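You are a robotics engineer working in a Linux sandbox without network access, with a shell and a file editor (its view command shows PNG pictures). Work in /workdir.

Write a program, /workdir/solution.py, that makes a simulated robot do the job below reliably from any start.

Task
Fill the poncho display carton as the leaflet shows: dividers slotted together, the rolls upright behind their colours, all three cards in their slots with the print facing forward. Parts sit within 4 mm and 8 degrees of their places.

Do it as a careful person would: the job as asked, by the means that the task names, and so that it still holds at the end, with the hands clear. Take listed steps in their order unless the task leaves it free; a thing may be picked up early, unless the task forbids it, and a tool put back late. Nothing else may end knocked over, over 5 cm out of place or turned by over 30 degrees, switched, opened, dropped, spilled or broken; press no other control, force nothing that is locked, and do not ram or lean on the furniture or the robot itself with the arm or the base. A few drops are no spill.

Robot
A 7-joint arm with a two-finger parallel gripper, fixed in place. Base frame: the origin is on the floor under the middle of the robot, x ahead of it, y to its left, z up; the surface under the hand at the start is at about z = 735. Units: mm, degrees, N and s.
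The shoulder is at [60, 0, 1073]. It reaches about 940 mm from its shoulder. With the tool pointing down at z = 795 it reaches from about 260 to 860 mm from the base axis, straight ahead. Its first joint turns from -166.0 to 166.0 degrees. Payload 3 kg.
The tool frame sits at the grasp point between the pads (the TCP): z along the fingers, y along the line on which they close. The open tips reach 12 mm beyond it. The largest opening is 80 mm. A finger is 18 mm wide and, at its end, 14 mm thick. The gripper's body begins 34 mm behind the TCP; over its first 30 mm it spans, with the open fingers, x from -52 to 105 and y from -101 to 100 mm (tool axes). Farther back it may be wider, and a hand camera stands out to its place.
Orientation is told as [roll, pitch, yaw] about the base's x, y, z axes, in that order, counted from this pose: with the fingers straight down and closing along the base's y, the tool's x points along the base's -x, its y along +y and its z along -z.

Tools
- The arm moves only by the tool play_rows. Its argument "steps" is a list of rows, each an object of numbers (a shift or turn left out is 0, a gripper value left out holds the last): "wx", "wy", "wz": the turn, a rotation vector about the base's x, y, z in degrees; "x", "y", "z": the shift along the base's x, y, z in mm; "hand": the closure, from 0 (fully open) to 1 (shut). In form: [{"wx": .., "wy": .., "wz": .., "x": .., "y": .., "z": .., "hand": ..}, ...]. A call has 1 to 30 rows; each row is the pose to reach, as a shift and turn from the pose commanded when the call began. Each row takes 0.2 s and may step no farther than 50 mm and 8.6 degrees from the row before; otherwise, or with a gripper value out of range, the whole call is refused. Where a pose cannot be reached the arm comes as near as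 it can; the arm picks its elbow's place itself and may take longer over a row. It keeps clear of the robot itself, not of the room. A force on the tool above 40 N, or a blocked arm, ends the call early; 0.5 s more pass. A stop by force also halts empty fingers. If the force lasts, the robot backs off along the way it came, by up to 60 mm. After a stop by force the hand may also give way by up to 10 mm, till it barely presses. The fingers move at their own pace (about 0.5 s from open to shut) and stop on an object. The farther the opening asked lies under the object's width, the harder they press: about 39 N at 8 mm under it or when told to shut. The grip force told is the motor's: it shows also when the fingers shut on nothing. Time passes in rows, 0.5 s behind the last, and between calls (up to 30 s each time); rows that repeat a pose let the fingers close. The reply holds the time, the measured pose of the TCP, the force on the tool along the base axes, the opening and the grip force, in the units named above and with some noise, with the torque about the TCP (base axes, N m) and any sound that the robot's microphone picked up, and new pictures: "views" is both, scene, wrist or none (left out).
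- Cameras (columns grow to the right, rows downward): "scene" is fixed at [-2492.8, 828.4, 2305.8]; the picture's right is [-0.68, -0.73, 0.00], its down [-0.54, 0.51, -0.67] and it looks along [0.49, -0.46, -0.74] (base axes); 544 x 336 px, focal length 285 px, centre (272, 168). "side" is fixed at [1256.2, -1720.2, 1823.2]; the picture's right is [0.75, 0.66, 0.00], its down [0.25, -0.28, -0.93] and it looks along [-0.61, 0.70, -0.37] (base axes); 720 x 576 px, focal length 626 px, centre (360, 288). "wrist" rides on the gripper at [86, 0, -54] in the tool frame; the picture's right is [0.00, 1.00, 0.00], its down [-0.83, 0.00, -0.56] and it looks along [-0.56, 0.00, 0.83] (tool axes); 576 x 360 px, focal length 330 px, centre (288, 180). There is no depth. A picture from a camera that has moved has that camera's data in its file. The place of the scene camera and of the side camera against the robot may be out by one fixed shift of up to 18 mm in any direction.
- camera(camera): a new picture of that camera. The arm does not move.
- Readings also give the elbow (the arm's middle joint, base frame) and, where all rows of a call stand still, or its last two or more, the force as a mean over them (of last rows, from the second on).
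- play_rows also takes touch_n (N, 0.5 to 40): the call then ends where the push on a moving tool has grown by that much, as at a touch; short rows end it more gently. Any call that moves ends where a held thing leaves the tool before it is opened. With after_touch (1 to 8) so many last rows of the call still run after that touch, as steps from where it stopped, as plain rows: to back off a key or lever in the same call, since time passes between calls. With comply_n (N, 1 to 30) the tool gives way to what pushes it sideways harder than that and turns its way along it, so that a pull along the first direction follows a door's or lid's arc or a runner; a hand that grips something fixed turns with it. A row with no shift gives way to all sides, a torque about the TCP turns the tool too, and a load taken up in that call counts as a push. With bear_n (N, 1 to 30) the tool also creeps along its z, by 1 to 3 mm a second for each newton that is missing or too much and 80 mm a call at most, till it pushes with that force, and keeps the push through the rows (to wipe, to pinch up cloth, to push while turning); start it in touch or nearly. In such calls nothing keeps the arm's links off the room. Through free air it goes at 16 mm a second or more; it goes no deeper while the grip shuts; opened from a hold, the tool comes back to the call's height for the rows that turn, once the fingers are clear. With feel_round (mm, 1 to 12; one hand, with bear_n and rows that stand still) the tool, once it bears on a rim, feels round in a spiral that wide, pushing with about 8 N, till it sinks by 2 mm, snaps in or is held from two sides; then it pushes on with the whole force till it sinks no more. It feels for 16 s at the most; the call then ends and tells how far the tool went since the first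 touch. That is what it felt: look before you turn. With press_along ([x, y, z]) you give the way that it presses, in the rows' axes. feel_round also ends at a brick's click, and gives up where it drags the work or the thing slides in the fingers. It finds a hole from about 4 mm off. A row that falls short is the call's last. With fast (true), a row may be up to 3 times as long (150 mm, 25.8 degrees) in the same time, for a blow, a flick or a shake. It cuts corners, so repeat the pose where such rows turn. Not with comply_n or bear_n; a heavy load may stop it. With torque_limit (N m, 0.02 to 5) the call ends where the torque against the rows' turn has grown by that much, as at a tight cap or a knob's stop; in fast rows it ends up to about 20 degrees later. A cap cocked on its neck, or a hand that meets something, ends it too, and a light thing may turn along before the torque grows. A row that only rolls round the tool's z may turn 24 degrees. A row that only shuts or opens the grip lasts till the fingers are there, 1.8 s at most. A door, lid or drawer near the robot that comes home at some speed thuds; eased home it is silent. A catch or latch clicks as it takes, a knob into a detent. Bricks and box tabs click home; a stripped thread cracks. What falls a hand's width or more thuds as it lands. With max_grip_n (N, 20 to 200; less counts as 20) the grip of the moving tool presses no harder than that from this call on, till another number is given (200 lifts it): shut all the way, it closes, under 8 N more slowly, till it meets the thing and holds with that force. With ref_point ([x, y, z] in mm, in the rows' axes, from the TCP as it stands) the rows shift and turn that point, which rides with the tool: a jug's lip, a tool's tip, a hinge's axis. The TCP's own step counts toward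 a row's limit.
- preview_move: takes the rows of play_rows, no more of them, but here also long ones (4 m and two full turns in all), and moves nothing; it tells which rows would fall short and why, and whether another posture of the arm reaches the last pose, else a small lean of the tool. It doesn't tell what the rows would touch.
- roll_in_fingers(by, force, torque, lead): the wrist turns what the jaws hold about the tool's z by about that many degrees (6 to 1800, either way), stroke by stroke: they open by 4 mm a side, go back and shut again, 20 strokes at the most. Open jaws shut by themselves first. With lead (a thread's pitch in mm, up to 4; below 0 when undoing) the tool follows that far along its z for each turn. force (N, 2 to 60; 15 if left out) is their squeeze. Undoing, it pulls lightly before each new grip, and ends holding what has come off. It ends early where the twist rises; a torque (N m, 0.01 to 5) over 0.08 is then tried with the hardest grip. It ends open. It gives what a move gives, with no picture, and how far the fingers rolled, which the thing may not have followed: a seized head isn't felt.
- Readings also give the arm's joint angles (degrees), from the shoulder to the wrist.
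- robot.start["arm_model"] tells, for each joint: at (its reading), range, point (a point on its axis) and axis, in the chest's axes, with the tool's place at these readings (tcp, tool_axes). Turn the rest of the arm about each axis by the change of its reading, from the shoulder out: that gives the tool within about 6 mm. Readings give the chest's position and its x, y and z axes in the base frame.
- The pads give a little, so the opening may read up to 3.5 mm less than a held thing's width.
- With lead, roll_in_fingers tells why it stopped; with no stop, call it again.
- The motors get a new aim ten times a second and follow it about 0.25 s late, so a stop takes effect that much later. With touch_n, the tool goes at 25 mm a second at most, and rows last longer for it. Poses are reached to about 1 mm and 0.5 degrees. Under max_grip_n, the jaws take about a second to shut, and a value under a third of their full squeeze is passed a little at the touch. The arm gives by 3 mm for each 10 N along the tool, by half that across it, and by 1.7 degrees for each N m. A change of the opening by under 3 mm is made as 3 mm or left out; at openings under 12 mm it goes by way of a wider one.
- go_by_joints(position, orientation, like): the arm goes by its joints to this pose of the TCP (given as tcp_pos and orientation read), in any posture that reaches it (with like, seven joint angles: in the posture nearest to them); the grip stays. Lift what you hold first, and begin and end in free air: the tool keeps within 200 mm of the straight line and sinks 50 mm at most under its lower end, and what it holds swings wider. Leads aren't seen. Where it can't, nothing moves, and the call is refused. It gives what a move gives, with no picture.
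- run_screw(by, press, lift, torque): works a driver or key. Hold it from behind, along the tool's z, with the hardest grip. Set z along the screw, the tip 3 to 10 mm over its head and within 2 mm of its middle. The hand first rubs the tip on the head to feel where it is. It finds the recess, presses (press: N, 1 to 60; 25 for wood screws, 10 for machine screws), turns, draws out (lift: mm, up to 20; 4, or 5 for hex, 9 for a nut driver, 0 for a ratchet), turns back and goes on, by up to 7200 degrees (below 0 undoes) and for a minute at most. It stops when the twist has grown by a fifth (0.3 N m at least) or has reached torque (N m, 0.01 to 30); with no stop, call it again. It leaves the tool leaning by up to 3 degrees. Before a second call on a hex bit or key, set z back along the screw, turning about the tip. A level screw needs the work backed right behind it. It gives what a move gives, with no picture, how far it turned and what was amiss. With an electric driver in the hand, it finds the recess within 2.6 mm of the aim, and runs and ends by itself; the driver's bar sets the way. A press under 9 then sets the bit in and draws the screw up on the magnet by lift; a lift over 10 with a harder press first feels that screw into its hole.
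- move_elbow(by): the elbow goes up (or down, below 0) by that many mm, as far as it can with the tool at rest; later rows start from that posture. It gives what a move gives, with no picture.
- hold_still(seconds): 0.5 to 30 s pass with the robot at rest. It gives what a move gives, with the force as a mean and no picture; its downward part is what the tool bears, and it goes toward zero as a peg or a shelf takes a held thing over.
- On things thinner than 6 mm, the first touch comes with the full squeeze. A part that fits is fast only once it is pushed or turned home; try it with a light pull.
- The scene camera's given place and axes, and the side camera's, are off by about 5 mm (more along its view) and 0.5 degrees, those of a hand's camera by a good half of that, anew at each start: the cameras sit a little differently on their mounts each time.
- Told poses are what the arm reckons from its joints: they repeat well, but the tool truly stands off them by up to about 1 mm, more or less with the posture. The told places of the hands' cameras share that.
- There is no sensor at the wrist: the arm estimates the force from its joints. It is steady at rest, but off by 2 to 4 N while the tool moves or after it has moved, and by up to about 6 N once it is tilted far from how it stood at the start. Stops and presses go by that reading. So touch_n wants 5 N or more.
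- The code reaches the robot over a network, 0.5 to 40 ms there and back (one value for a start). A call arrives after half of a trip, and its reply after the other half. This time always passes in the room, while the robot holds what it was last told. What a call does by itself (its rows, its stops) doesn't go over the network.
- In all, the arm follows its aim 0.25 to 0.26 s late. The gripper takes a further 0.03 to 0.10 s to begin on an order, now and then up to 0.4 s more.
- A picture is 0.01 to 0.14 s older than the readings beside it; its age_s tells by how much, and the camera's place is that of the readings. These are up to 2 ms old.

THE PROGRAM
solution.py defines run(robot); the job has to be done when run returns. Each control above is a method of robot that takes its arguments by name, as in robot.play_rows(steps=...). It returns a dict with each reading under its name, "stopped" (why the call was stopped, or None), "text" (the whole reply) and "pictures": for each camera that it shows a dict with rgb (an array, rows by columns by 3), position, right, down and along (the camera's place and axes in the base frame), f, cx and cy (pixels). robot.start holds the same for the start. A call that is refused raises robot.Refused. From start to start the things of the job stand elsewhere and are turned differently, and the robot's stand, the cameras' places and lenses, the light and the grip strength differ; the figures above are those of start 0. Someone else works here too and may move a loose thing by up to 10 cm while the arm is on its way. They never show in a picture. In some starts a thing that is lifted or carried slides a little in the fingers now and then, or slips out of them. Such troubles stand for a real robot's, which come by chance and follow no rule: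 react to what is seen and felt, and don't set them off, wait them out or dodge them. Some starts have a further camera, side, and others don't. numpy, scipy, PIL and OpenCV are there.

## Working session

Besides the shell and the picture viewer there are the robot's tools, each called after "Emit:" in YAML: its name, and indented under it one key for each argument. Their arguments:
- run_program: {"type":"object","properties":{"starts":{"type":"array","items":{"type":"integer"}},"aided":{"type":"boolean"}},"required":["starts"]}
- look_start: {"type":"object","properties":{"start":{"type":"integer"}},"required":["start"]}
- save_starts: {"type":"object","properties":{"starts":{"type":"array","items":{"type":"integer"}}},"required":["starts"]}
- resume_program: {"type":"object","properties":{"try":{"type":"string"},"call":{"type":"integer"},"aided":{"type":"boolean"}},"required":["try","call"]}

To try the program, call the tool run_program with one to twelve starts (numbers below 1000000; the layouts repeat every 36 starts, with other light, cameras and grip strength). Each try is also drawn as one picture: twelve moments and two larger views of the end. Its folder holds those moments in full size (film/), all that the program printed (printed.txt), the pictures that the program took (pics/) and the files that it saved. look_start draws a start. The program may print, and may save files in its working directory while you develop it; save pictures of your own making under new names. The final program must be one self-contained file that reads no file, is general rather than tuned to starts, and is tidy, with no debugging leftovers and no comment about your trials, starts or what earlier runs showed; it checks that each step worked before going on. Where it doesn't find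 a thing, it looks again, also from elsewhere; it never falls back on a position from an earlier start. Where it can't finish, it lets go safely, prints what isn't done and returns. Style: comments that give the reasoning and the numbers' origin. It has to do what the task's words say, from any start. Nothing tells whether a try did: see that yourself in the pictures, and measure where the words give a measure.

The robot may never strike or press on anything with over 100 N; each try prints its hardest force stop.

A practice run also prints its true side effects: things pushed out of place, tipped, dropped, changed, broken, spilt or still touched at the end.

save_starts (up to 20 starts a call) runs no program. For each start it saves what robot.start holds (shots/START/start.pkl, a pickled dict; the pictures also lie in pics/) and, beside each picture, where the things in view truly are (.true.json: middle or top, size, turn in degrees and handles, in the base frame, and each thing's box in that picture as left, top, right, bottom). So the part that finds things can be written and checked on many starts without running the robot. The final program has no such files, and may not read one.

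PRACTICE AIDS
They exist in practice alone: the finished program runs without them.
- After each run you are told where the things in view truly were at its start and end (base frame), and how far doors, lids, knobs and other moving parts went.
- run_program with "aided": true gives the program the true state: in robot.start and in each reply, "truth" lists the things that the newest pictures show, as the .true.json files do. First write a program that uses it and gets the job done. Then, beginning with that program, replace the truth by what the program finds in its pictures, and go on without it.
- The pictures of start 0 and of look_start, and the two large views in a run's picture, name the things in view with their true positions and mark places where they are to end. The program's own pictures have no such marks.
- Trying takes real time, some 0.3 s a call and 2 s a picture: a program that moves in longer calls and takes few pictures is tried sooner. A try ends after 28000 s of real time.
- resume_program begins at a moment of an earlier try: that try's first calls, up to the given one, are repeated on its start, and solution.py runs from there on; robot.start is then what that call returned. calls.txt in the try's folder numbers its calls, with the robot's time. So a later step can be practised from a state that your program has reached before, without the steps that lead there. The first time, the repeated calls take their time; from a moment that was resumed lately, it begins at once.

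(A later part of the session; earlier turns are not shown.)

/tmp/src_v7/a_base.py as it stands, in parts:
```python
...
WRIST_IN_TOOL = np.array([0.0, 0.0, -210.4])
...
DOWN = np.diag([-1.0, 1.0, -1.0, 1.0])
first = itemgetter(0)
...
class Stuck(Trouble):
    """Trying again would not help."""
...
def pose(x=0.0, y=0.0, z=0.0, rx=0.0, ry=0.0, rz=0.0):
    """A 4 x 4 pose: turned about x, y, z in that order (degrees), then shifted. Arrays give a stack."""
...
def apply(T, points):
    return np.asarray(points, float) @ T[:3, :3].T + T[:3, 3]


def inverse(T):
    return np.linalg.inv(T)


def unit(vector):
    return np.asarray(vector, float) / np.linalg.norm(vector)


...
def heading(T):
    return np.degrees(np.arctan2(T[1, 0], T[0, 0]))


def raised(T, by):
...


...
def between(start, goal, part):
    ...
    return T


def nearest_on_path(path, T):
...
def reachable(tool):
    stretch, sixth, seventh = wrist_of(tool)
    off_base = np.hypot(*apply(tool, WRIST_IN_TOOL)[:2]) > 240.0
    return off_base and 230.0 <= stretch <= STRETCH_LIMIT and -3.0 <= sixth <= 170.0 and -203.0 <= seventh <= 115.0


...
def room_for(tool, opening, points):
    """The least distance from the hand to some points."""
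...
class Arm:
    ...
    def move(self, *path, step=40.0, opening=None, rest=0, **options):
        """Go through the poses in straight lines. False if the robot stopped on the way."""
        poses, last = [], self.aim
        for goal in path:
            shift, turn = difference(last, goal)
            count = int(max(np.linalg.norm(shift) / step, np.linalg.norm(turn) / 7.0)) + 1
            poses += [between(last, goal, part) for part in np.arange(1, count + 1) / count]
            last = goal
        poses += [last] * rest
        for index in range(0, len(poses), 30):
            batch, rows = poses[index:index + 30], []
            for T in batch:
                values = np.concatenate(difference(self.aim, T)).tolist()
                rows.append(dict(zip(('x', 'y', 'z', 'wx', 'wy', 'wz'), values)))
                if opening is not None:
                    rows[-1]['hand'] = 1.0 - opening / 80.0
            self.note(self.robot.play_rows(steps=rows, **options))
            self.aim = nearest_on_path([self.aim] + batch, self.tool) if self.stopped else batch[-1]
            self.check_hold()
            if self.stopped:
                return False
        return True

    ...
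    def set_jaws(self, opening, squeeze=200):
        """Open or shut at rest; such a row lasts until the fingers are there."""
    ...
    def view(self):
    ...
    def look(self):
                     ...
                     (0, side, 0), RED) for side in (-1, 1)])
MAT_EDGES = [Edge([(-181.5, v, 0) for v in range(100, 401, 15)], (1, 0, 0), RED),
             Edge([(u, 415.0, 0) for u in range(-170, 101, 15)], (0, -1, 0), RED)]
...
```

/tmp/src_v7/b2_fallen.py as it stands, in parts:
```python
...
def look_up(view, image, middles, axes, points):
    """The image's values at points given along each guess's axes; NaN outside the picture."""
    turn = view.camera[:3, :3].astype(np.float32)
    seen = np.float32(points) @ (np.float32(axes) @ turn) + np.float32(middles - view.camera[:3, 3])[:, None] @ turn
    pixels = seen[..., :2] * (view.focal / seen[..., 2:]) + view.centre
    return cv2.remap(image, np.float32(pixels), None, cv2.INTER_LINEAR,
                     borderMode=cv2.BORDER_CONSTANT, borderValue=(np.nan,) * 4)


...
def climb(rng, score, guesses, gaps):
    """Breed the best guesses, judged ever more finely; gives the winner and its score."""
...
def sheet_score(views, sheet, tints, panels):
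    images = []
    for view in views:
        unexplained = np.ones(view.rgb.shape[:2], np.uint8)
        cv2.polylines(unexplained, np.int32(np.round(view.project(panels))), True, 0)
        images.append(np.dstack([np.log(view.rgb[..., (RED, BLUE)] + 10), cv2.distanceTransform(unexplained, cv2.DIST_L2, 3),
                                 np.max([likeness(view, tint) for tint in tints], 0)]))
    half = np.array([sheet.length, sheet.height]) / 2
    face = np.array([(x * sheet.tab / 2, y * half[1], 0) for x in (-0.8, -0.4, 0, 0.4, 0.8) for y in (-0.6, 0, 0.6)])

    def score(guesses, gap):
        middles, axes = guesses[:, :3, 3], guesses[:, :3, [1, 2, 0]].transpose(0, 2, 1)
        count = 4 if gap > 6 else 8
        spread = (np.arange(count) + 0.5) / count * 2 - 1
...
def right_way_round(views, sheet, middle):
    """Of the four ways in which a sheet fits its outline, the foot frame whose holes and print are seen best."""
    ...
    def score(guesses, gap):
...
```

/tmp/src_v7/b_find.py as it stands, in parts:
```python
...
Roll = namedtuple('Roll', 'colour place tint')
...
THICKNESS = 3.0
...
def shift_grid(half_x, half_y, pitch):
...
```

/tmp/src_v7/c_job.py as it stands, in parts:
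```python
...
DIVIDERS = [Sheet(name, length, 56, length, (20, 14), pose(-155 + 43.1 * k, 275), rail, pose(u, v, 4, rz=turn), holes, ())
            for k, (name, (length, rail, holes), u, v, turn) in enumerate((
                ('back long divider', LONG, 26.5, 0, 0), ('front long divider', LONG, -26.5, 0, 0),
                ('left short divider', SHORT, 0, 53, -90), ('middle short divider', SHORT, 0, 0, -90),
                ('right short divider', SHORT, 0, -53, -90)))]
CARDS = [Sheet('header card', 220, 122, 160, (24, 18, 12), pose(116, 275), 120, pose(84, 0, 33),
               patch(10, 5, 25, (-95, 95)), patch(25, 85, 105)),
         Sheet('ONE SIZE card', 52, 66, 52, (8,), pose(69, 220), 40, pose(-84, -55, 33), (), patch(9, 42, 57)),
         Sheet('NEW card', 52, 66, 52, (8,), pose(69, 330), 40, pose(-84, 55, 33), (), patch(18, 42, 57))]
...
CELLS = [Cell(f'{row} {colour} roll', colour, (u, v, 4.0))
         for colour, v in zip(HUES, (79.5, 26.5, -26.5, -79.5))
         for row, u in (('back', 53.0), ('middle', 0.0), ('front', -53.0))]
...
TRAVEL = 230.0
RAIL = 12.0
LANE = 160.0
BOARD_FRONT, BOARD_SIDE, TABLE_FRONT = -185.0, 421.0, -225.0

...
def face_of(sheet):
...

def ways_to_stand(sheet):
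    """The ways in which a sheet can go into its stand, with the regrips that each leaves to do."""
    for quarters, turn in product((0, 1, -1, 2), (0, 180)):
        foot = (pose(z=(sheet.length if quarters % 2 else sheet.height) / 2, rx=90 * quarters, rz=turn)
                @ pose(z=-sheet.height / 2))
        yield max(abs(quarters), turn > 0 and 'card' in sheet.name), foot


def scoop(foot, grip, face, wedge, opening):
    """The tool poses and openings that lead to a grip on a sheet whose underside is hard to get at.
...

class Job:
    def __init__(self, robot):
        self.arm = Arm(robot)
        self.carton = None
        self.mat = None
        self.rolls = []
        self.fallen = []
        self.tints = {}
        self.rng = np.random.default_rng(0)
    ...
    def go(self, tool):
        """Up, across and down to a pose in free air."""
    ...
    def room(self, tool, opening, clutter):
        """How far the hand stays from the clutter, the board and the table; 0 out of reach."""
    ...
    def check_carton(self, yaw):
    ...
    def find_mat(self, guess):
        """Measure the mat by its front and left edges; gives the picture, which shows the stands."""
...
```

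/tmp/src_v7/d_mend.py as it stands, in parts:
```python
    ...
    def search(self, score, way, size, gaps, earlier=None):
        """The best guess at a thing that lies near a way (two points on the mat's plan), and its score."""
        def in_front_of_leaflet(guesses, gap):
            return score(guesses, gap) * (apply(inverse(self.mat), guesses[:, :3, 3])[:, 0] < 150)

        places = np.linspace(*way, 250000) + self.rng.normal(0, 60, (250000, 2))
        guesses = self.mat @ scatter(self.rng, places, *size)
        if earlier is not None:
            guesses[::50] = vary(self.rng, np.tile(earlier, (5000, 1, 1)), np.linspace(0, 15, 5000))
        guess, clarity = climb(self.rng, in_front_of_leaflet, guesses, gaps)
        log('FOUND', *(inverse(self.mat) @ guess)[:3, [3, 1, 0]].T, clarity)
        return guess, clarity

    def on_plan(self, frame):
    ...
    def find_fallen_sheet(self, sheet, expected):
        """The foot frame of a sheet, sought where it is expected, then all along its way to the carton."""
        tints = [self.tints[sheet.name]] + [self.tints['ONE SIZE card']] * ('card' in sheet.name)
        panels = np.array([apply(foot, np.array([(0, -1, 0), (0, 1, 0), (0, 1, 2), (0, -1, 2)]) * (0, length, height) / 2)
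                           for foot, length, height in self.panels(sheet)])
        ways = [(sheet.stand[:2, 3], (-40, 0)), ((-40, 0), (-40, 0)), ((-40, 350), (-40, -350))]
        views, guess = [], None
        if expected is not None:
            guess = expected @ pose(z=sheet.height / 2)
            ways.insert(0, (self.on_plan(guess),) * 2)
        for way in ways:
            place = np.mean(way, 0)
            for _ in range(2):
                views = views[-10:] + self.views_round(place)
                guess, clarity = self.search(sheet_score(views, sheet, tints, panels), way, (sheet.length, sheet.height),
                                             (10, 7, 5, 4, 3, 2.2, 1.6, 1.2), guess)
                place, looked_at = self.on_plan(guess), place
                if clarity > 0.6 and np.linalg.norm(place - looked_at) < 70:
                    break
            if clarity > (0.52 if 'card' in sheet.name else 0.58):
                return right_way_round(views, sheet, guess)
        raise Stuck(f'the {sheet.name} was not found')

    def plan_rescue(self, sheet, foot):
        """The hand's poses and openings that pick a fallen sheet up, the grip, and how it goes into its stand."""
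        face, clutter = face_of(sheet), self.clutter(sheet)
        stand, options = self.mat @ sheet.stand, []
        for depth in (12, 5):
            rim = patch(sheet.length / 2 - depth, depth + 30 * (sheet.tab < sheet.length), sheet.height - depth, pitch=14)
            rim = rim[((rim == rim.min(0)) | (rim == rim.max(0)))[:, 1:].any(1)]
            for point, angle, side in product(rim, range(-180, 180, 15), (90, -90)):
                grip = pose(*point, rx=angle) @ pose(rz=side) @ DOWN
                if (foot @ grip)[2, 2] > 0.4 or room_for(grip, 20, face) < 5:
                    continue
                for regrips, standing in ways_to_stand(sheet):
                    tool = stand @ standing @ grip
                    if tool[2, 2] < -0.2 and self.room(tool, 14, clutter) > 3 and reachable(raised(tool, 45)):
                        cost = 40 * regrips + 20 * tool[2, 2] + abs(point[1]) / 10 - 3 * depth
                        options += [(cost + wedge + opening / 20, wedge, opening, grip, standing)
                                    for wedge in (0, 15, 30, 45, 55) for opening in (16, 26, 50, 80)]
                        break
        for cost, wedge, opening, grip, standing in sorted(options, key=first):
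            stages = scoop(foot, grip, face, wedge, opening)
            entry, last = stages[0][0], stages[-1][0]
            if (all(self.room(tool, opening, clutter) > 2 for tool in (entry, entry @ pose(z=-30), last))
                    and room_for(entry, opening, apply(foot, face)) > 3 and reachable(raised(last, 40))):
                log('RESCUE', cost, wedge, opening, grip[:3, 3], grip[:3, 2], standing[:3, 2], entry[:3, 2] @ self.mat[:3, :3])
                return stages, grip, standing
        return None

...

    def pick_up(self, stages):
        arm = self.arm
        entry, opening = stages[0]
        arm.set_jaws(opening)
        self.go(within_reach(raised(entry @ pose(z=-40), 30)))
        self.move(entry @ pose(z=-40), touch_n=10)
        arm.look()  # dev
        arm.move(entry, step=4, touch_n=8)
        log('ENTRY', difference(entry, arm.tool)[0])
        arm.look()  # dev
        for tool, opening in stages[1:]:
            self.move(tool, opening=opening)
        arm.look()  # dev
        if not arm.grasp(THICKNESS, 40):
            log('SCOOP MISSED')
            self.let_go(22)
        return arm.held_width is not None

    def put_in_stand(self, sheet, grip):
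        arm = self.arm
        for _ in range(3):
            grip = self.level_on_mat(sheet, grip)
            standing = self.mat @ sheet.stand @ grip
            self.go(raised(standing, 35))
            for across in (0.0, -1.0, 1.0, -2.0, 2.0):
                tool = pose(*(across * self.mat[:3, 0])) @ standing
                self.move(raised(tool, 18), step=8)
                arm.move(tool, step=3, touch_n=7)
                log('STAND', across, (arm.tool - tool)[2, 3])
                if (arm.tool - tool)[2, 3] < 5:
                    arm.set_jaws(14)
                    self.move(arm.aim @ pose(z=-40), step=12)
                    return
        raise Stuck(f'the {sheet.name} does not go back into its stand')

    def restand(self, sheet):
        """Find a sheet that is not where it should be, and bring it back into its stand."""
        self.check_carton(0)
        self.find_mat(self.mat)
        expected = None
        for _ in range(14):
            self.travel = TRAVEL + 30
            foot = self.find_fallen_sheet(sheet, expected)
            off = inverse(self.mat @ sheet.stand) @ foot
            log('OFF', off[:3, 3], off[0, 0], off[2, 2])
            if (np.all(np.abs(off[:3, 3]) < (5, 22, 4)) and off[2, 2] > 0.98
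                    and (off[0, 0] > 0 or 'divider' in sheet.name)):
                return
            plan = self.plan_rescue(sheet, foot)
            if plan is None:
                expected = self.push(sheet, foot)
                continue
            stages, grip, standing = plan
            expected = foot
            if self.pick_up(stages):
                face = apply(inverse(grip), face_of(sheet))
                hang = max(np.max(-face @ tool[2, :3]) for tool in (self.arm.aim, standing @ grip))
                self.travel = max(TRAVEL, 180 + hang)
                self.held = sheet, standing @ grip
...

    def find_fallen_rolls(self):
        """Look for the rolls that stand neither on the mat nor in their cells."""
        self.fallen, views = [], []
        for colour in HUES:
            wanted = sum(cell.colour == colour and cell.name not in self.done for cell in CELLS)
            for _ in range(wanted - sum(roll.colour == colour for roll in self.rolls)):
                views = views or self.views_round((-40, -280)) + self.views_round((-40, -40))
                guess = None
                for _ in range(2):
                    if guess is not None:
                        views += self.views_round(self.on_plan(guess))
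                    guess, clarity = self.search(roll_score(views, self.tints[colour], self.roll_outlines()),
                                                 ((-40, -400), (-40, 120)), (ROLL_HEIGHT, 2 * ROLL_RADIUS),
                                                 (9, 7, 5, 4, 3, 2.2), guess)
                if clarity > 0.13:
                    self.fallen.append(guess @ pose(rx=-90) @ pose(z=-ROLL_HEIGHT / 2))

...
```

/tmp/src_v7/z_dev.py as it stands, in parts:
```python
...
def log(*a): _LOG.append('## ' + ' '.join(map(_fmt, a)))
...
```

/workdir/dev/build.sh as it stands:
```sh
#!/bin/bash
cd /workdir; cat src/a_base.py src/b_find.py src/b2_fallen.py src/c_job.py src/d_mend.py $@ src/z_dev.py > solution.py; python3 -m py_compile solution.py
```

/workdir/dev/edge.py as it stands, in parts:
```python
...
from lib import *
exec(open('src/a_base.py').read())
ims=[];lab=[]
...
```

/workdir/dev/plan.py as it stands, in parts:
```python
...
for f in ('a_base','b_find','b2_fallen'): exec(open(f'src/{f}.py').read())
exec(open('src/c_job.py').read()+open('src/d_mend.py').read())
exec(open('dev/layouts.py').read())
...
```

```bash
cd /workdir; python3 - <<'E'
import glob,re
for d in sorted(glob.glob('runs/0[12]*_start*')):
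    try:
        for l in open(d+'/log.txt'):
            if l.startswith('## cal'):
                n=[float(x) for x in re.findall(r'-?\d+\.?\d*',l)]
                s=int(d.split('start')[1]); print(s%36, round((n[5]**2+n[6]**2)**.5), round(n[8]),end=' | '); break
    except Exception: pass
E
```

```text
0 616 45 | 0 616 45 | 1 617 45 | 2 668 45 | 3 668 45 | 4 665 45 | 5 665 45 | 6 567 45 | 13 672 45 | 16 717 45 | 19 716 45 | 3 668 45 | 35 633 45 | 7 715 45 | 0 616 45 | 3 667 45 | 7 714 45 | 9 714 45 | 11 664 45 | 13 673 45 | 16 717 45 | 19 717 45 | 20 623 45 | 22 672 45 | 27 616 45 | 30 667 45 | 28 565 45 | 29 617 45 | 30 667 45 | 31 566 45 | 32 618 0 | 33 668 45 | 34 616 0 | 35 633 45 | 0 617 45 | 1 617 45 | 28 565 45 | 29 617 45 | 32 618 0 | 35 633 45 | 28 565 45 | 32 618 0 | 34 616 0 | 28 565 45 | 32 618 0 | 2 667 45 | 3 667 45 | 4 666 45 | 5 664 45 | 6 568 45 | 7 715 45 | 8 665 45 | 9 714 45 | 10 715 45 | 11 665 45 | 12 584 45 | 13 672 45 | 14 617 45 | 15 567 45 | 16 717 45 | 17 575 45 | 18 568 45 | 19 717 45 | 20 624 45 | 21 568 45 | 22 672 45 | 23 585 45 | 24 672 45 | 25 715 45 | 26 565 45 | 27 617 45 | 28 565 45 | 29 616 45 | 
```

Emit:
run_program:
  starts: [6,7]
  aided: true

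```text
start 6: the program ran to its end; ended at 99 s after 84 calls; force stops 0; side effects: none; picture: runs/022_start6/film.png
truly, at the start (base frame, mm): long divider middle [60.0, 520.0, 774.0], turned -45.0 degrees; long divider middle [91.0, 550.0, 774.0], turned -45.0 degrees; short divider middle [121.0, 581.0, 774.0], turned -45.0 degrees; short divider middle [151.0, 611.0, 774.0], turned -45.0 degrees; short divider middle [182.0, 641.0, 774.0], turned -45.0 degrees; yellow poncho roll middle [513.0, 83.0, 796.0], turned -36.0 degrees; yellow poncho roll middle [571.0, 257.0, 796.0], turned -51.0 degrees; yellow poncho roll middle [386.0, 205.0, 796.0], turned -39.0 degrees; red poncho roll middle [571.0, 141.0, 796.0], turned -35.0 degrees; red poncho roll middle [629.0, 315.0, 796.0], turned -50.0 degrees; red poncho roll middle [455.0, 257.0, 796.0], turned -69.0 degrees; blue poncho roll middle [629.0, 199.0, 796.0], turned -34.0 degrees; blue poncho roll middle [455.0, 141.0, 796.0], turned -53.0 degrees; blue poncho roll middle [513.0, 315.0, 796.0], turned -68.0 degrees; green poncho roll middle [687.0, 257.0, 796.0], turned -33.0 degrees; green poncho roll middle [513.0, 199.0, 796.0], turned -52.0 degrees
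truly, at the end (base frame, mm): long divider middle [60.0, 520.0, 774.0], turned -45.0 degrees; long divider middle [91.0, 550.0, 774.0], turned -45.0 degrees; short divider middle [121.0, 581.0, 774.0], turned -45.0 degrees; short divider middle [151.0, 611.0, 774.0], turned -45.0 degrees; short divider middle [182.0, 641.0, 774.0], turned -45.0 degrees; yellow poncho roll middle [513.0, 83.0, 796.0], turned -36.0 degrees; yellow poncho roll middle [571.0, 257.0, 796.0], turned -51.0 degrees; yellow poncho roll middle [386.0, 205.0, 796.0], turned -39.0 degrees; red poncho roll middle [571.0, 141.0, 796.0], turned -35.0 degrees; red poncho roll middle [629.0, 315.0, 796.0], turned -50.0 degrees; red poncho roll middle [455.0, 257.0, 796.0], turned -69.0 degrees; blue poncho roll middle [629.0, 199.0, 796.0], turned -34.0 degrees; blue poncho roll middle [455.0, 141.0, 796.0], turned -53.0 degrees; blue poncho roll middle [513.0, 315.0, 796.0], turned -68.0 degrees; green poncho roll middle [687.0, 257.0, 796.0], turned -33.0 degrees; green poncho roll middle [513.0, 199.0, 796.0], turned -52.0 degrees

start 7: the program ran to its end; ended at 120 s after 80 calls; force stops 0; side effects: none; picture: runs/022_start7/film.png
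truly, at the start (base frame, mm): long divider middle [202.0, 590.0, 774.0], turned -45.0 degrees; long divider middle [232.0, 621.0, 774.0], turned -45.0 degrees; short divider middle [262.0, 651.0, 774.0], turned -45.0 degrees; short divider middle [293.0, 682.0, 774.0], turned -45.0 degrees; short divider middle [323.0, 712.0, 774.0], turned -45.0 degrees; yellow poncho roll middle [655.0, 154.0, 796.0], turned -36.0 degrees; yellow poncho roll middle [713.0, 328.0, 796.0], turned -51.0 degrees; yellow poncho roll middle [539.0, 270.0, 796.0], turned -70.0 degrees; red poncho roll middle [713.0, 212.0, 796.0], turned -35.0 degrees; red poncho roll middle [761.0, 376.0, 796.0], turned 26.0 degrees; red poncho roll middle [597.0, 328.0, 796.0], turned -69.0 degrees; blue poncho roll middle [775.0, 259.0, 796.0], turned -117.0 degrees; blue poncho roll middle [605.0, 219.0, 796.0], turned 37.0 degrees; blue poncho roll middle [655.0, 386.0, 796.0], turned -68.0 degrees; green poncho roll middle [840.0, 338.0, 796.0], turned -71.0 degrees; green poncho roll middle [655.0, 270.0, 796.0], turned -52.0 degrees
truly, at the end (base frame, mm): long divider middle [202.0, 590.0, 774.0], turned -45.0 degrees; long divider middle [232.0, 621.0, 774.0], turned -45.0 degrees; short divider middle [262.0, 651.0, 774.0], turned -45.0 degrees; short divider middle [293.0, 682.0, 774.0], turned -45.0 degrees; short divider middle [323.0, 712.0, 774.0], turned -45.0 degrees; yellow poncho roll middle [655.0, 154.0, 796.0], turned -36.0 degrees; yellow poncho roll middle [713.0, 328.0, 796.0], turned -51.0 degrees; yellow poncho roll middle [539.0, 270.0, 796.0], turned -70.0 degrees; red poncho roll middle [713.0, 212.0, 796.0], turned -35.0 degrees; red poncho roll middle [761.0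, 376.0, 796.0], turned 26.0 degrees; red poncho roll middle [597.0, 328.0, 796.0], turned -69.0 degrees; blue poncho roll middle [775.0, 259.0, 796.0], turned -117.0 degrees; blue poncho roll middle [605.0, 219.0, 796.0], turned 37.0 degrees; blue poncho roll middle [655.0, 386.0, 796.0], turned -68.0 degrees; green poncho roll middle [840.0, 338.0, 796.0], turned -71.0 degrees; green poncho roll middle [655.0, 270.0, 796.0], turned -52.0 degrees
```

```bash
cd /workdir; grep -h REACH runs/022_start6/log.txt runs/022_start7/log.txt | cut -c9-260
```

```text
 -230 275 0 45 90 [320.78  -3.08  -8.47] 375.14 [356.28 -11.58   2.48] True 0.60 0.20 [ 58.  15.  45. 145. -99.  46.  53.] every row is in reach
 -230 275 0 30 90 [320.03  -3.58   6.24] 359.66 [362.17  -6.84  19.02] True 0.80 0.40 [  48.   28.   62.  147. -111.   75.   60.] every row is in reach
 -230 275 0 15 90 [329.09   2.09  19.81] 351.21 [378.28   3.82  31.91] True 0.80 0.10 [  60.   34.   55.  147. -116.   94.   68.] every row is in reach
 -230 275 0 0 90 [348.35  12.39  30.39] 348.58 [405.24  17.93  40.64] True 0.30 0.20 [  68.   44.   49.  145. -123.  116.   71.] every row is in reach
 -230 275 30 15 90 [289.39 -44.69  28.93] 274.78 [339.49 -34.42  48.1 ] True 0.50 0.30 [  78.   16.   27.  156. -148.   71.   78.] every row is in reach
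 -230 275 45 15 90 [297.21 -63.67  58.87] 264.19 [338.91 -46.63  73.99] True 60.30 3.00 [  52.    1.   48.  159. -164.   56.   84.] every row is in reach
 -230 275 -30 0 90 [447.29  51.12  24.88] 457.03 [494.48  53.26  34.17] True 59.70 3.20 [ 78.  41.  47. 125. -87. 122.  71.] every row is in reach
 -230 150 0 30 90 [218.86 -22.     9.4 ] 252.29 [274.05 -24.53  27.58] True 59.90 3.20 [  57.  -15.   43.  165. -102.   40.   63.] every row is in reach
 -230 150 0 10 90 [234.22  -7.78  33.63] 237.92 [299.01  -2.75  46.96] True 60.10 3.20 [  66.   -0.   45.  166. -108.   75.   77.] every row is in reach
 -230 150 -30 10 90 [318.84  32.24  27.96] 341.68 [371.35  31.37  38.89] True 0.60 0.30 [ 67.  30.  45. 148. -89. 101.  81.] every row is in reach
 -230 50 0 30 90 [162.93 -44.85  15.73] 183.25 [226.14 -41.14  41.61] True 42.00 15.00 [  75.    5.   27.  167. -107.   68.   79.] every row is in reach
 -230 50 -30 15 90 [227.67  16.32  30.8 ] 257.37 [289.36  13.83  43.64] True 41.80 15.10 [ 78.  26.  31. 148. -78.  98.  86.] every row is in reach
 -230 50 30 30 -90 [187.32 -84.78 -46.5 ] 178.00 [230.53 -61.94 -78.31] True 125.80 44.50 [105. -43. -40. 174. -74.  29. 116.] would fall short: row 1 (row 1: the arm would meet the robot's body; short by 100.0 mm and 0.0 degrees; another posture of th
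 -230 0 0 45 90 [150.72 -58.02 -30.56] 193.44 [220.21 -66.65   9.74] True 0.50 0.40 [  62.  -12.    3.  173. -149.   28.   77.] would fall short: row 1 (row 1: the arm would meet the robot's body; short by 28.0 mm and 0.0 degrees; no clear posture reac
 -230 275 0 45 90 [370.6  -16.34 -26.93] 435.08 [406.7  -23.74 -15.91] True 0.60 0.20 [  88.   18.   -6.  133. -110.   26.   52.] every row is in reach
 -230 275 0 30 90 [364.63 -23.63  -6.25] 409.68 [405.9  -25.17   9.29] True 0.70 0.30 [  92.   19.   -4.  136. -122.   43.   67.] every row is in reach
 -230 275 0 15 90 [366.29 -21.34  16.51] 394.33 [411.85 -16.64  31.01] True 0.90 0.20 [  95.   23.   -2.  139. -127.   63.   76.] every row is in reach
 -230 275 0 0 90 [376.84 -10.47  34.3 ] 389.22 [428.93  -1.58  44.93] True 0.30 0.40 [  98.   30.   -1.  139. -128.   83.   81.] every row is in reach
 -230 275 30 15 90 [370.06 -62.87  52.44] 355.24 [404.98 -48.18  72.33] True 59.20 4.00 [ 148.   22.  -60.  145. -163.   48.  102.] every row is in reach
 -230 275 45 15 -90 [366.22 -58.82 -37.77] 366.75 [404.   -45.91 -61.62] True 0.60 0.20 [  26.   30.   46.  143.  162.   53. -106.] every row is in reach
 -230 275 -30 0 90 [453.82  31.37  23.53] 486.48 [500.91  35.56  32.49] True 0.50 0.20 [113.  38. -11. 122. -88.  84.  70.] every row is in reach
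 -230 150 0 30 90 [301.86 -45.41 -10.25] 338.88 [350.23 -45.31  15.12] True 0.80 0.20 [  96.   12.  -21.  148. -143.   41.   80.] every row is in reach
 -230 150 0 10 90 [302.6  -37.05  35.28] 316.65 [354.37 -26.19  50.67] True 0.50 0.20 [  52.   20.   26.  154. -147.   78.   79.] every row is in reach
 -230 150 -30 10 90 [351.12   7.81  22.75] 397.80 [401.2   10.74  33.94] True 0.80 0.10 [ 104.   25.  -13.  141. -100.   72.   77.] every row is in reach
 -230 50 0 30 90 [282.4  -64.86 -20.69] 308.13 [332.68 -61.69  29.42] True 0.80 0.40 [ 156.  -33. -107.  158. -161.   54.   51.] would fall short: row 1 (row 1: joint 1, 5 at its end (1 is at the shoulder); short by 71.0 mm and 0.0 degrees; another pos
 -230 50 -30 15 90 [293.24 -12.59  21.9 ] 345.17 [346.52  -8.9   35.83] True 0.60 0.40 [ 132.   29.  -53.  150. -109.   50.   87.] every row is in reach
 -230 50 30 30 90 [ 276.49  -55.26 -168.87] 331.16 [ 327.24  -53.38 -202.38] True 0.30 0.30 [ -54.   92.   63.  150. -161.   28.  -36.] would fall short: row 1 (row 1: joint 2, 5 at its end (1 is at the shoulder); short by 52.0 mm and 1.0 degrees; anot
 -230 0 0 45 90 [268.17 -50.42 -75.39] 337.56 [327.36 -62.96 -65.07] True 90.20 0.20 [ 32.  -1.  25. 168.  16. -33. -95.] would fall short: row 1 (row 1: joint 6 at its end (1 is at the shoulder); short by 98.0 mm and 0.0 degrees; another posture of th
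```

```bash
cd /workdir; python3 - <<'E'
import re
def sub(f,a,b,n=1):
    s=open(f).read(); assert s.count(a)>=1,(f,a); open(f,'w').write(s.replace(a,b) if n==0 else s.replace(a,b,n))
A='src/a_base.py'; D='src/d_mend.py'; C='src/c_job.py'; B='src/b2_fallen.py'
sub(A,"-3.0 <= sixth","-27.0 <= sixth")
sub(A,"""            self.aim = nearest_on_path([self.aim] + batch, self.tool) if self.stopped else batch[-1]
""","""            self.aim = nearest_on_path([self.aim] + batch, self.tool) if self.stopped else batch[-1]
            if not self.stopped and np.linalg.norm((self.tool - self.aim)[:3, 3]) > 10.0:
                self.aim, self.stopped = self.tool, 'short of its aim'
""")
sub(A,"for v in range(100, 401, 15)]","for v in range(10, 401, 15)]")
sub(B,"seen[..., :2] * (view.focal / seen[..., 2:]) + view.centre","seen[..., :2] * (view.focal / np.maximum(seen[..., 2:], 1)) + view.centre")
sub(B,"cv2.distanceTransform(unexplained, cv2.DIST_L2, 3),","cv2.distanceTransform(unexplained, cv2.DIST_L2, 3).clip(0, 50),")
s=open(D).read()
i=s.index("    def plan_rescue("); j=s.index("    def pick_up(")
s=s[:i]+'''    def rescue_grips(self, sheet, foot, clutter):
        """The grips on a fallen sheet's rim with which it can go into its stand: cost, grip, way to stand."""
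        face, stand = face_of(sheet), self.mat @ sheet.stand
        for (side, length), depth in product(sides_of(sheet), (12, 5, -2)):
            for along, angle, turn in product(np.linspace(8 - length / 2, length / 2 - 8, length // 16 + 1),
                                              range(-60, 61, 15), (90, -90)):
                grip = side @ pose(0, along, -depth, rx=angle) @ pose(rz=turn) @ DOWN
                if (foot @ grip)[2, 2] > 0.4 or room_for(grip, 20, face) < 5:
                    continue
                for regrips, standing in ways_to_stand(sheet):
                    tool = stand @ standing @ grip
                    if tool[2, 2] < -0.2 and self.room(tool, 14, clutter) > 3 and reachable(raised(tool, 45)):
                        yield 40 * regrips + 20 * tool[2, 2] + abs(grip[1, 3]) / 10 - 3 * depth, grip, standing
                        break

    def plan_rescue(self, sheet, foot, wedges):
        """The hand's poses and openings that pick a fallen sheet up, the grip, and how it goes into its stand."""
        face, clutter = face_of(sheet), self.clutter(sheet)
        options = [(cost + wedge + 100 * (wedge > 30) + opening / 20, wedge, opening, grip, standing)
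                   for cost, grip, standing in self.rescue_grips(sheet, foot, clutter)
                   for wedge in wedges for opening in (16, 26, 50, 80)]
        for cost, wedge, opening, grip, standing in sorted(options, key=first):
            stages = scoop(foot, grip, face, wedge, opening)
            entry, last = stages[0][0], stages[-1][0]
            if (all(self.room(tool, opening, clutter) > 2 for tool in (entry, entry @ pose(z=-30), last))
                    and room_for(entry, opening, apply(foot, face)) > 3 and reachable(raised(last, 40))):
                log('RESCUE', cost, wedge, opening, grip[:3, 3], grip[:3, 2], standing[:3, 2], entry[:3, 2] @ self.mat[:3, :3])
                return stages, grip, standing
        return None

    def slides(self, sheet, foot, clutter, limit):
        """The ways in which a fingertip can slide a lying sheet with its middle staying behind a limit.

        Gives what each gains, the frame on the edge to push, the fingertip's shift and the new foot frame.
        """
        face = face_of(sheet)
        middle, spread = apply(foot, face).mean(0), 0.4 * np.hypot(sheet.length, sheet.height)

        def standing_of(foot):
            u, v, _ = apply(inverse(self.mat) @ foot, face).T
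            return u.mean(), u.mean() / 2 - u.min() - 0.15 * abs(v.mean() - LANE)

        now, worth_now = standing_of(foot)
        for (side, length), part, skew, distance in product(sides_of(sheet), (0, -0.4, 0.4, -0.8, 0.8),
                                                            (0, -20, 20), (50, 25, 12)):
            edge = foot @ side @ pose(0, part * length / 2)
            spot, inward = edge[:3, 3], np.degrees(np.arctan2(-edge[1, 2], -edge[0, 2]))
            shift, lever = distance * pose(rz=inward + skew)[:3, 0], spot - middle
            turn = np.degrees(np.cross(lever, shift)[2] / (spread ** 2 + lever @ lever))
            after = pose(*(spot + shift), rz=turn) @ pose(*-spot) @ foot
            u, worth = standing_of(after)
            if (abs(edge[2, 2]) < 0.7 and worth > worth_now + 2 and u - 0.15 * distance > min(limit, now)
                    and sunk(sheet, after, clutter) < max(sunk(sheet, foot, clutter), 0) + 2):
                yield worth - worth_now, pose(*spot, rz=inward), shift, after

    def plan_push(self, sheet, foot, limit):
        """The tool's poses before and after a push toward the table's edge, and the sheet's foot frame after it."""
        clutter, face = self.clutter(sheet), apply(foot, face_of(sheet))
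        hands = []
        for aside, ahead, yaw in product((0, -10, 10, -20, 20, -35, 35), (0, 15, 30), (0, 90, 180, 270)):
            front, flank = (14, 9) if yaw % 180 else (9, 14)
            hands.append((1 - (abs(aside) + ahead) / 200,
                          pose(rx=aside, ry=ahead) @ pose(-front, np.sign(aside) * flank, 12, rz=yaw) @ DOWN))
        upstanding = clutter[clutter[:, 2] > self.mat[2, 3] + 2]
        options = [(gain * ease, hand, *slide) for gain, *slide in self.slides(sheet, foot, upstanding, limit)
                   for ease, hand in hands]
        for gain, hand, edge, shift, after in sorted(options, key=first, reverse=True):
            start, end = edge @ pose(-5) @ hand, pose(*shift) @ edge @ hand
            path = start, end, between(start, end, 0.5)
            lowest = None
            for up in np.arange(0.0, -7.1, -0.5):
                if not all(self.room(raised(tool, up), 0, clutter) > 0.3 for tool in path):
                    break
                lowest = up
            if lowest is not None and room_for(raised(start, lowest), 0, face) > 3 and reachable(raised(start, 40)):
                log('PUSH', gain, lowest, *(inverse(self.mat) @ start)[:3, [3, 2, 1]].T, shift @ self.mat[:3, :3],
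                    self.on_plan(after @ pose(z=sheet.height / 2)), after[:3, 1] @ self.mat[:3, :3])
                return raised(start, lowest), raised(end, lowest), after
        return None

    def push(self, sheet, foot):
        """Slide a lying sheet a short way; gives the foot frame where it is then expected, or None if it can't."""
        arm = self.arm
        u, _, z = apply(inverse(self.mat) @ foot, (0, 0, sheet.height / 2))
        limits = (DIVIDERS[0].stand[0, 3] - 2 if z > 5 else BOARD_FRONT + 7), max(u - 24, TABLE_FRONT + 10)
        plan = self.plan_push(sheet, foot, limits[0]) or self.plan_push(sheet, foot, limits[1])
        if plan is None:
            return None
        start, end, after = plan
        arm.set_jaws(0, 20)
        self.go(raised(start, 25))
        self.move(raised(start, 6), step=8, touch_n=10)
        touched = not arm.move(raised(start, -3), step=1.5, touch_n=6)
        up = max((arm.tool - start)[2, 3] + 1.0, -1.0) if touched else 0.0
        log('PUSHING', touched, (arm.tool - start)[2, 3])
        self.move(raised(start, up))
        arm.move(raised(end, up), step=4, touch_n=7)
        log('PUSHED', (arm.tool - end)[:3, 3] @ self.mat[:3, :3])
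        arm.look()  # dev
        self.move(pose(*(-4 * unit((end - start)[:3, 3]))) @ arm.aim, raised(arm.aim, 40), step=12)
        return after

'''+s[j:]
i=s.index("    def put_in_stand("); j=s.index("    def find_fallen_rolls(")
s=s[:i]+'''    def put_in_stand(self, sheet, grip):
        """Square the held sheet up on one rail of its stand, then lower it into the gap, one end first."""
        arm, top = self.arm, self.mat @ sheet.stand @ pose(z=RAIL)
        on_rail = top @ pose(-5) @ grip
        self.go(raised(on_rail, 35))
        arm.move(raised(on_rail, -RAIL), step=3, touch_n=12)
        log('levelled', (arm.tool - on_rail)[2, 3])
        grip = raised(grip, (arm.tool - on_rail)[2, 3])
        tip = np.copysign(4.0, apply(grip, WRIST_IN_TOOL)[1])
        for across in 2 * (0.0, -0.8, 0.8, -1.6, 1.6, -2.4, 2.4):
            tipped, seated = top @ pose(across, rx=tip) @ grip, top @ pose(across, z=-RAIL) @ grip
            self.move(raised(arm.aim, 4), raised(tipped, 10), step=8)
            arm.move(raised(tipped, -3), seated, step=3, touch_n=7)
            log('STAND', across, (arm.tool - seated)[2, 3])
            if (arm.tool - seated)[2, 3] < 5:
                arm.set_jaws(14)
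                self.move(arm.aim @ pose(z=-40), step=12)
                return
        raise Stuck(f'the {sheet.name} does not go back into its stand')

    def restand(self, sheet):
        """Find a sheet that is not where it should be, and bring it back into its stand."""
        self.check_carton(0)
        with suppress(Trouble):
            self.find_mat(self.mat)
        expected, wedges = None, (0, 15, 30, 45)
        for _ in range(24):
            self.travel = TRAVEL + 30
            foot = self.find_fallen_sheet(sheet, expected)
            off = inverse(self.mat @ sheet.stand) @ foot
            log('OFF', off[:3, 3], off[0, 0], off[2, 2])
            if (np.all(np.abs(off[:3, 3]) < (5, 22, 4)) and off[2, 2] > 0.98
                    and (off[0, 0] > 0 or 'divider' in sheet.name)):
                return
            plan = self.plan_rescue(sheet, foot, wedges)
            if plan is None:
                expected = self.push(sheet, foot)
                if expected is not None:
                    continue
                plan = self.plan_rescue(sheet, foot, (45, 55))
            if plan is None:
                raise Stuck(f'the {sheet.name} lies where the fingers can neither get under it nor push it')
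            stages, grip, standing = plan
            if self.pick_up(stages):
                face = apply(inverse(grip), face_of(sheet))
                hang = max(np.max(-face @ tool[2, :3]) for tool in (self.arm.aim, standing @ grip))
                self.travel = max(TRAVEL, 180 + hang)
                self.held = sheet, standing @ grip
                self.move(raised(self.arm.aim, 40), step=8)
                self.arm.look()  # dev
                self.put_in_stand(sheet, standing @ grip)
                expected = self.mat @ sheet.stand @ standing
            else:
                expected, wedges = foot, (0, 15, 30)
        raise Stuck(f'the {sheet.name} could not be brought back into its stand')

'''+s[j:]
open(D,'w').write(s)
sub(D,"""        def in_front_of_leaflet(guesses, gap):
            return score(guesses, gap) * (apply(inverse(self.mat), guesses[:, :3, 3])[:, 0] < 150)
""","""        def on_table(guesses, gap):
            u = apply(inverse(self.mat), guesses[:, :3, 3])[:, 0]
            return score(guesses, gap) * ((TABLE_FRONT < u) & (u < 150))
""")
sub(D,"climb(self.rng, in_front_of_leaflet,","climb(self.rng, on_table,")
sub(D,"""            if clarity > (0.52 if 'card' in sheet.name else 0.58):
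                return right_way_round(views, sheet, guess)
""","""            foreseen = expected is not None and np.linalg.norm(guess[:3, 3] - apply(expected, centre)) < 50
            if clarity > (0.48 if foreseen else 0.52 if 'card' in sheet.name else 0.58):
                foot = right_way_round(views, sheet, guess)
                ground = apply(self.mat, shift_grid(-BOARD_FRONT, BOARD_SIDE, 10).reshape(-1, 3))
                rise = sunk(sheet, foot, np.vstack([ground, self.clutter(sheet)])) if abs(foot[2, 0]) > 0.8 else 0
                log('RISE', rise)
                return raised(foot, np.clip(rise, 0, 2))
""")
sub(D,"""        views, guess = [], None
        if expected is not None:
            guess = expected @ pose(z=sheet.height / 2)""","""        views, guess, centre = [], None, (0, 0, sheet.height / 2)
        if expected is not None:
            guess = expected @ pose(*centre)""")
sub(C,"""def ways_to_stand(sheet):""","""def sides_of(sheet):
    \"\"\"A frame in the middle of each edge, with z pointing outward, and the edge's length.\"\"\"
    shoulder = 30 * (sheet.tab < sheet.length)
    return [(pose(z=sheet.height), sheet.length), (pose(rx=180), sheet.tab),
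            *((pose(0, way * sheet.length / 2, (sheet.height + shoulder) / 2, rx=-90 * way), sheet.height - shoulder)
              for way in (-1, 1))]


def sunk(sheet, foot, points):
    \"\"\"How far the points reach up through a lying sheet's underside.\"\"\"
    x, y, z = apply(inverse(foot), points).T
    inside = (np.abs(y) < sheet.length / 2 - 3) & (np.abs(z - sheet.height / 2) < sheet.height / 2 - 3)
    return (x * np.sign(foot[2, 0]))[inside].max(initial=-10.0) + THICKNESS / 2


def ways_to_stand(sheet):""")
sub(C,"LANE = 160.0","LANE = 180.0")
E
cat > dev/resc.py <<'E'
import sys,time; sys.path.insert(0,'dev')
from lib import *
exec(''.join(open('src/'+f).read() for f in ('a_base.py','b_find.py','b2_fallen.py','c_job.py','d_mend.py')))
last=[None]
def log(*a): last[0]=a
ALL=DIVIDERS+CARDS
cases=[(567,0,(-143,273.4,13.5),(0,1,0),(0,0,1)),(717,1,(-141,273.4,13.5),(0,1,0),(0,0,1)),(667,4,(-88,144,1.5),(.97,.22,0),(0,0,1)),(617,2,(-96,184,9.7),(.55,.83,.11),(-.06,-.1,.99)),(717,2,(-170.5,75.5,1.5),(.5,.87,0),(0,0,1)),(717,3,(-54.8,275,13.5),(0,1,0),(0,0,1)),
(567,2,(-191,275,-1),(0,1,0),(-.31,0,.95)),(717,0,(-188,275,0),(0,1,0),(-.31,0,.95)),(567,3,(-135,20,1.5),(0,1,0),(0,0,1)),(672,1,(-40,142,63),(0,1,-.05),(0,.05,1)),
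(667,6,(-40,160,1.5),(.6,.8,0),(0,0,1)),(667,5,(-40,270,13.5),(.1,1,0),(0,0,1)),(567,7,(-60,320,13.5),(.2,1,0),(0,0,1)),(567,1,(-116,157,8),(0,1,.06),(0,-.06,1))]
for n,(r,k,c,y,x) in enumerate(cases):
    if len(sys.argv)>1 and str(n) not in sys.argv: continue
    M=pose(rz=45)@pose(r,0,746)
    J=Job.__new__(Job); J.mat=J.carton=M; J.fallen=[]; J.done=[o.name for o in ALL[:k]]+([c.name for c in CELLS] if k>4 else [])
    J.rolls=[] if k>4 else [Roll('red',apply(M,(-143+82*i,v,0)),0) for i in range(4) for v in (-190,-272,-354)]
    x=unit(x); y=unit(np.array(y)-x*(x@y)); z=np.cross(x,y)
    T=pose(*c); T[:3,:3]=np.c_[x,y,z]; sheet=ALL[k]
    foot=M@T@pose(z=-sheet.height/2)
    out=[]; t=time.time()
    for step in range(10):
        m=inverse(M)@foot@pose(z=sheet.height/2); u,v,z=m[:3,3]
        out.append(f'({u:.0f},{v:.0f},{(heading(m@pose(rz=90))%180)-90:.0f}°)')
        if J.plan_rescue(sheet,foot,(0,15,30)): a=last[0]; out.append(f'GRIP w{a[2]} o{a[3]} g{a[4][1]:.0f},{a[4][2]:.0f} z{a[-1]} cost {a[1]:.0f}'); break
        limits = (DIVIDERS[0].stand[0, 3] - 2 if z > 5 else BOARD_FRONT + 7), max(u - 24, TABLE_FRONT + 10)
        p=J.plan_push(sheet,foot,limits[0])
        if p is None: out.append('RISK'); p=J.plan_push(sheet,foot,limits[1])
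        if p is None: out.append('STUCK'); break
        out.append('>%.0f,%.0f>'%tuple(last[0][6][:2])); foot=p[2]
    print(n,r,sheet.name,*out,round(time.time()-t),flush=True)
E
export OMP_NUM_THREADS=1 OPENBLAS_NUM_THREADS=1; (timeout 560 python3 dev/resc.py 0 2 4 6 8 10 12 > /tmp/f1 2>&1 & timeout 560 python3 dev/resc.py 1 3 5 7 9 11 13 > /tmp/f2 2>&1; wait); cat /tmp/f1 /tmp/f2
```

```text
0 567 back long divider (-143,273,0°) >-17,-47> (-147,228,7°) >-12,-49> (-144,186,15°) >-12,-3> (-150,183,18°) >-9,-7> (-155,175,21°) RISK >-25,-1> (-174,174,28°) GRIP w15 o16 g98,48 z[ 0.97 -0.04 -0.26] cost -28 64
2 667 right short divider (-88,144,-77°) >-50,6> (-135,141,-70°) >-25,-0> (-159,138,-68°) GRIP w15 o16 g-79,48 z[ 0.89 -0.37 -0.26] cost 56 19
4 717 left short divider (-171,75,-30°) >-10,6> (-175,81,-35°) GRIP w15 o16 g-69,58 z[ 0.79 -0.55 -0.26] cost 9 11
6 567 left short divider (-191,275,0°) >0,-25> (-187,251,3°) RISK >-15,-48> (-186,211,15°) >-4,-50> (-177,171,28°) RISK >-34,-37> (-192,138,43°) GRIP w0 o16 g65,48 z[ 0.94 -0.3   0.16] cost -39 42
8 567 middle short divider (-135,20,0°) >-17,47> (-136,60,-13°) >-6,50> (-128,100,-25°) >5,50> (-111,136,-38°) >-42,-27> (-149,106,-34°) >-42,28> (-169,126,-53°) GRIP w0 o16 g-69,58 z[ 0.78 -0.62  0.  ] cost -6 47
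10 667 ONE SIZE card (-40,160,-37°) RISK STUCK 9
12 567 NEW card (-60,320,-11°) >-49,-8> (-107,320,-26°) >-36,-35> (-144,288,-31°) >-5,-25> (-152,265,-38°) >-4,-11> (-155,253,-37°) RISK >-14,-48> (-167,205,-32°) RISK >-13,-21> (-182,188,-41°) RISK >-22,-12> (-201,174,-34°) GRIP w30 o26 g-18,61 z[ 0.72 -0.49 -0.5 ] cost -2 52
1 717 front long divider (-141,273,0°) >-17,-47> (-143,231,8°) >-10,-49> (-143,184,13°) >-12,1> (-152,184,16°) RISK >-25,2> (-171,184,23°) GRIP w30 o26 g102,51 z[ 0.86 -0.1  -0.5 ] cost 9 52
3 617 left short divider (-96,184,-34°) >-49,12> (-143,198,-39°) >-19,16> (-152,210,-49°) >18,-47> (-149,173,-64°) >-9,8> (-155,180,-69°) RISK >-19,-17> (-175,170,-74°) GRIP w0 o16 g-69,44 z[ 0.97 -0.24  0.1 ] cost -38 47
5 717 middle short divider (-55,275,0°) >-47,-17> (-91,265,-18°) >-50,-1> (-128,267,-37°) >-14,-48> (-147,222,-41°) >24,-44> (-140,186,-57°) >-10,-7> (-150,181,-58°) >-9,7> (-155,185,-63°) GRIP w30 o26 g-79,48 z[ 0.72 -0.47 -0.5 ] cost 28 55
7 717 back long divider (-188,275,0°) RISK >-17,-47> (-190,232,8°) >7,-50> (-181,183,9°) RISK >-25,-4> (-200,177,15°) GRIP w15 o16 g102,44 z[1.   0.01 0.04] cost -29 35
9 672 front long divider (-40,142,0°) GRIP w30 o80 g-8,44 z[ 0.84 -0.25 -0.49] cost -21 3
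11 667 header card (-40,270,-6°) >-48,-12> (-81,267,-15°) >-50,-4> (-122,271,-25°) >-5,-50> (-138,231,-33°) GRIP w0 o16 g-102,117 z[ 1.   -0.05  0.  ] cost -21 29
13 567 front long divider (-116,157,0°) >-9,23> (-117,179,-4°) >14,-48> (-116,134,-11°) >-2,12> (-115,145,-12°) RISK STUCK 42
```

```bash
cd /workdir; python3 - <<'E'
def sub(f,a,b,n=1):
    s=open(f).read(); assert s.count(a)>=1,(f,a); open(f,'w').write(s.replace(a,b) if n==0 else s.replace(a,b,n))
A='src/a_base.py'; D='src/d_mend.py'; C='src/c_job.py'; B='src/b2_fallen.py'
s=open(D).read()
i=s.index("        hands = []\n"); j=s.index("        upstanding =")
open(D,'w').write(s[:i]+s[j:])
sub(D,"""        options = [(gain * ease, hand, *slide) for gain, *slide in self.slides(sheet, foot, upstanding, limit)
                   for ease, hand in hands]""","""        slides = self.slides(sheet, foot, upstanding, limit, distances)
        options = [(gain * ease, hand, *slide) for (gain, *slide), (ease, hand) in product(slides, pushing_hands())]""")
sub(D,"def plan_push(self, sheet, foot, limit):","def plan_push(self, sheet, foot, limit, distances):")
sub(D,"def slides(self, sheet, foot, clutter, limit):","def slides(self, sheet, foot, clutter, limit, distances):")
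sub(D,"(0, -20, 20), (50, 25, 12)):","(0, -20, 20), distances):")
sub(D,"now, worth_now = standing_of(foot)","worth_now = standing_of(foot)[1]")
sub(D,"> min(limit, now)\n","> limit\n")
sub(D,"clutter), 0) + 2):","clutter), 0) + 4):")
sub(D,"0.15 * abs(v.mean() - LANE)","0.1 * abs(v.mean() - LANE)")
sub(D,"""        limits = (DIVIDERS[0].stand[0, 3] - 2 if z > 5 else BOARD_FRONT + 7), max(u - 24, TABLE_FRONT + 10)
        plan = self.plan_push(sheet, foot, limits[0]) or self.plan_push(sheet, foot, limits[1])
""","""        plan = (self.plan_push(sheet, foot, FRONT_RAIL + 5 if z > 5 else BOARD_FRONT + 6, (50, 25, 12))
                or self.plan_push(sheet, foot, max(u - 24, TABLE_FRONT + 10), (25, 12)))
""")
sub(C,"BOARD_FRONT, BOARD_SIDE, TABLE_FRONT = -185.0, 421.0, -225.0","FRONT_RAIL, BOARD_FRONT, BOARD_SIDE, TABLE_FRONT = -163.0, -185.0, 421.0, -225.0")
sub(C,"class Job:",'''def pushing_hands():
    """Poses of the shut hand that has a fingertip's lowest corner at the origin, to push along x; each with its ease."""
    tips = np.array(list(product((-9, 9), (-14, 14), (12,))))
    for yaw, lean, roll in product(range(0, 360, 30), (0, -15, 15, -30, 30, -45, 45), (0, -10, 10)):
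        hand = pose(rx=roll, ry=lean, rz=yaw) @ DOWN
        corners = apply(hand, tips)
        lowest = corners[corners[:, 2] < corners[:, 2].min() + 0.1]
        front = lowest[lowest[:, 0] > lowest[:, 0].max() - 0.1].mean(0)
        if np.all((corners - front) @ (1, 0, -0.7) < 0.1):
            yield 1 - (abs(lean) + 2 * abs(roll) + 20 * (yaw % 90 > 0)) / 200, pose(*-front) @ hand


class Job:''')
sub('dev/resc.py',"""        limits = (DIVIDERS[0].stand[0, 3] - 2 if z > 5 else BOARD_FRONT + 7), max(u - 24, TABLE_FRONT + 10)
        p=J.plan_push(sheet,foot,limits[0])
        if p is None: out.append('RISK'); p=J.plan_push(sheet,foot,limits[1])""","""        p=J.plan_push(sheet,foot,FRONT_RAIL + 5 if z > 5 else BOARD_FRONT + 6, (50, 25, 12))
        if p is None: out.append('RISK'); p=J.plan_push(sheet,foot,max(u - 24, TABLE_FRONT + 10), (25, 12))""")
E
export OMP_NUM_THREADS=1 OPENBLAS_NUM_THREADS=1; (timeout 560 python3 dev/resc.py 0 2 4 6 8 10 12 > /tmp/f1 2>&1 & timeout 560 python3 dev/resc.py 1 3 5 7 9 11 13 > /tmp/f2 2>&1; wait); cat /tmp/f1 /tmp/f2
```

```text
0 567 back long divider (-143,273,0°) >-17,-47> (-147,228,7°) >-12,-49> (-144,186,15°) >-12,-3> (-150,183,18°) >-12,0> (-156,183,22°) RISK >-25,-1> (-175,182,29°) GRIP w0 o16 g98,48 z[ 1.   -0.02  0.  ] cost -43 45
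2 667 right short divider (-88,144,-77°) >-27,42> (-104,163,81°) >-2,12> (-105,169,76°) RISK STUCK 34
4 717 left short divider (-171,75,-30°) >-12,2> (-176,77,-35°) GRIP w0 o16 g-69,58 z[ 1.   -0.09  0.  ] cost -4 27
6 567 left short divider (-191,275,0°) RISK >-25,-0> (-205,271,10°) GRIP w30 o26 g69,51 z[ 0.97 -0.06 -0.22] cost 4 27
8 567 middle short divider (-135,20,0°) >-17,47> (-136,60,-13°) >-6,50> (-128,100,-25°) >-21,-45> (-153,57,-28°) >-33,37> (-168,90,-44°) >-18,17> (-175,103,-54°) GRIP w0 o16 g-69,58 z[ 0.78 -0.63  0.  ] cost -6 55
10 667 ONE SIZE card (-40,160,-37°) RISK STUCK 18
12 567 NEW card (-60,320,-11°) >-49,-8> (-107,320,-26°) >-36,-35> (-144,288,-31°) >-5,-25> (-152,265,-38°) >-4,-11> (-155,253,-37°) RISK >-21,-14> (-173,238,-30°) RISK >-19,-16> (-193,223,-32°) GRIP w30 o26 g-18,68 z[ 0.83 -0.26 -0.5 ] cost 20 41
1 717 front long divider (-141,273,0°) >-25,-0> (-154,271,7°) >49,-11> (-131,261,23°) >-36,-34> (-148,231,36°) GRIP w30 o26 g102,58 z[ 0.79 -0.36 -0.5 ] cost 70 35
3 617 left short divider (-96,184,-34°) >-49,12> (-143,198,-39°) >-19,16> (-152,210,-49°) >18,-47> (-149,173,-64°) >-9,8> (-155,180,-69°) RISK >-19,-17> (-175,170,-74°) GRIP w0 o16 g-69,44 z[ 0.97 -0.24  0.1 ] cost -38 59
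5 717 middle short divider (-55,275,0°) >-47,-17> (-91,265,-18°) >-50,-1> (-128,267,-37°) >-14,-48> (-150,226,-44°) >22,-45> (-144,189,-60°) >-10,-6> (-155,185,-61°) GRIP w30 o26 g-79,48 z[ 0.74 -0.45 -0.5 ] cost 28 49
7 717 back long divider (-188,275,0°) RISK >-25,-0> (-201,272,7°) GRIP w15 o16 g102,58 z[0.99 0.13 0.05] cost 12 16
9 672 front long divider (-40,142,0°) GRIP w30 o80 g-8,44 z[ 0.84 -0.25 -0.49] cost -21 3
11 667 header card (-40,270,-6°) >-48,-12> (-81,267,-15°) >-50,-4> (-122,271,-25°) >-5,-50> (-138,231,-33°) GRIP w0 o16 g-102,117 z[ 1.   -0.05  0.  ] cost -21 26
13 567 front long divider (-116,157,0°) >-17,47> (-118,200,-8°) >10,-49> (-118,153,-13°) >-25,-3> (-140,147,-9°) >-9,49> (-135,190,-17°) >-25,-1> (-154,190,-24°) >23,-10> (-143,182,-31°) >-21,13> (-153,191,-39°) GRIP w15 o16 g-102,58 z[ 0.76 -0.59 -0.26] cost 12 79
```

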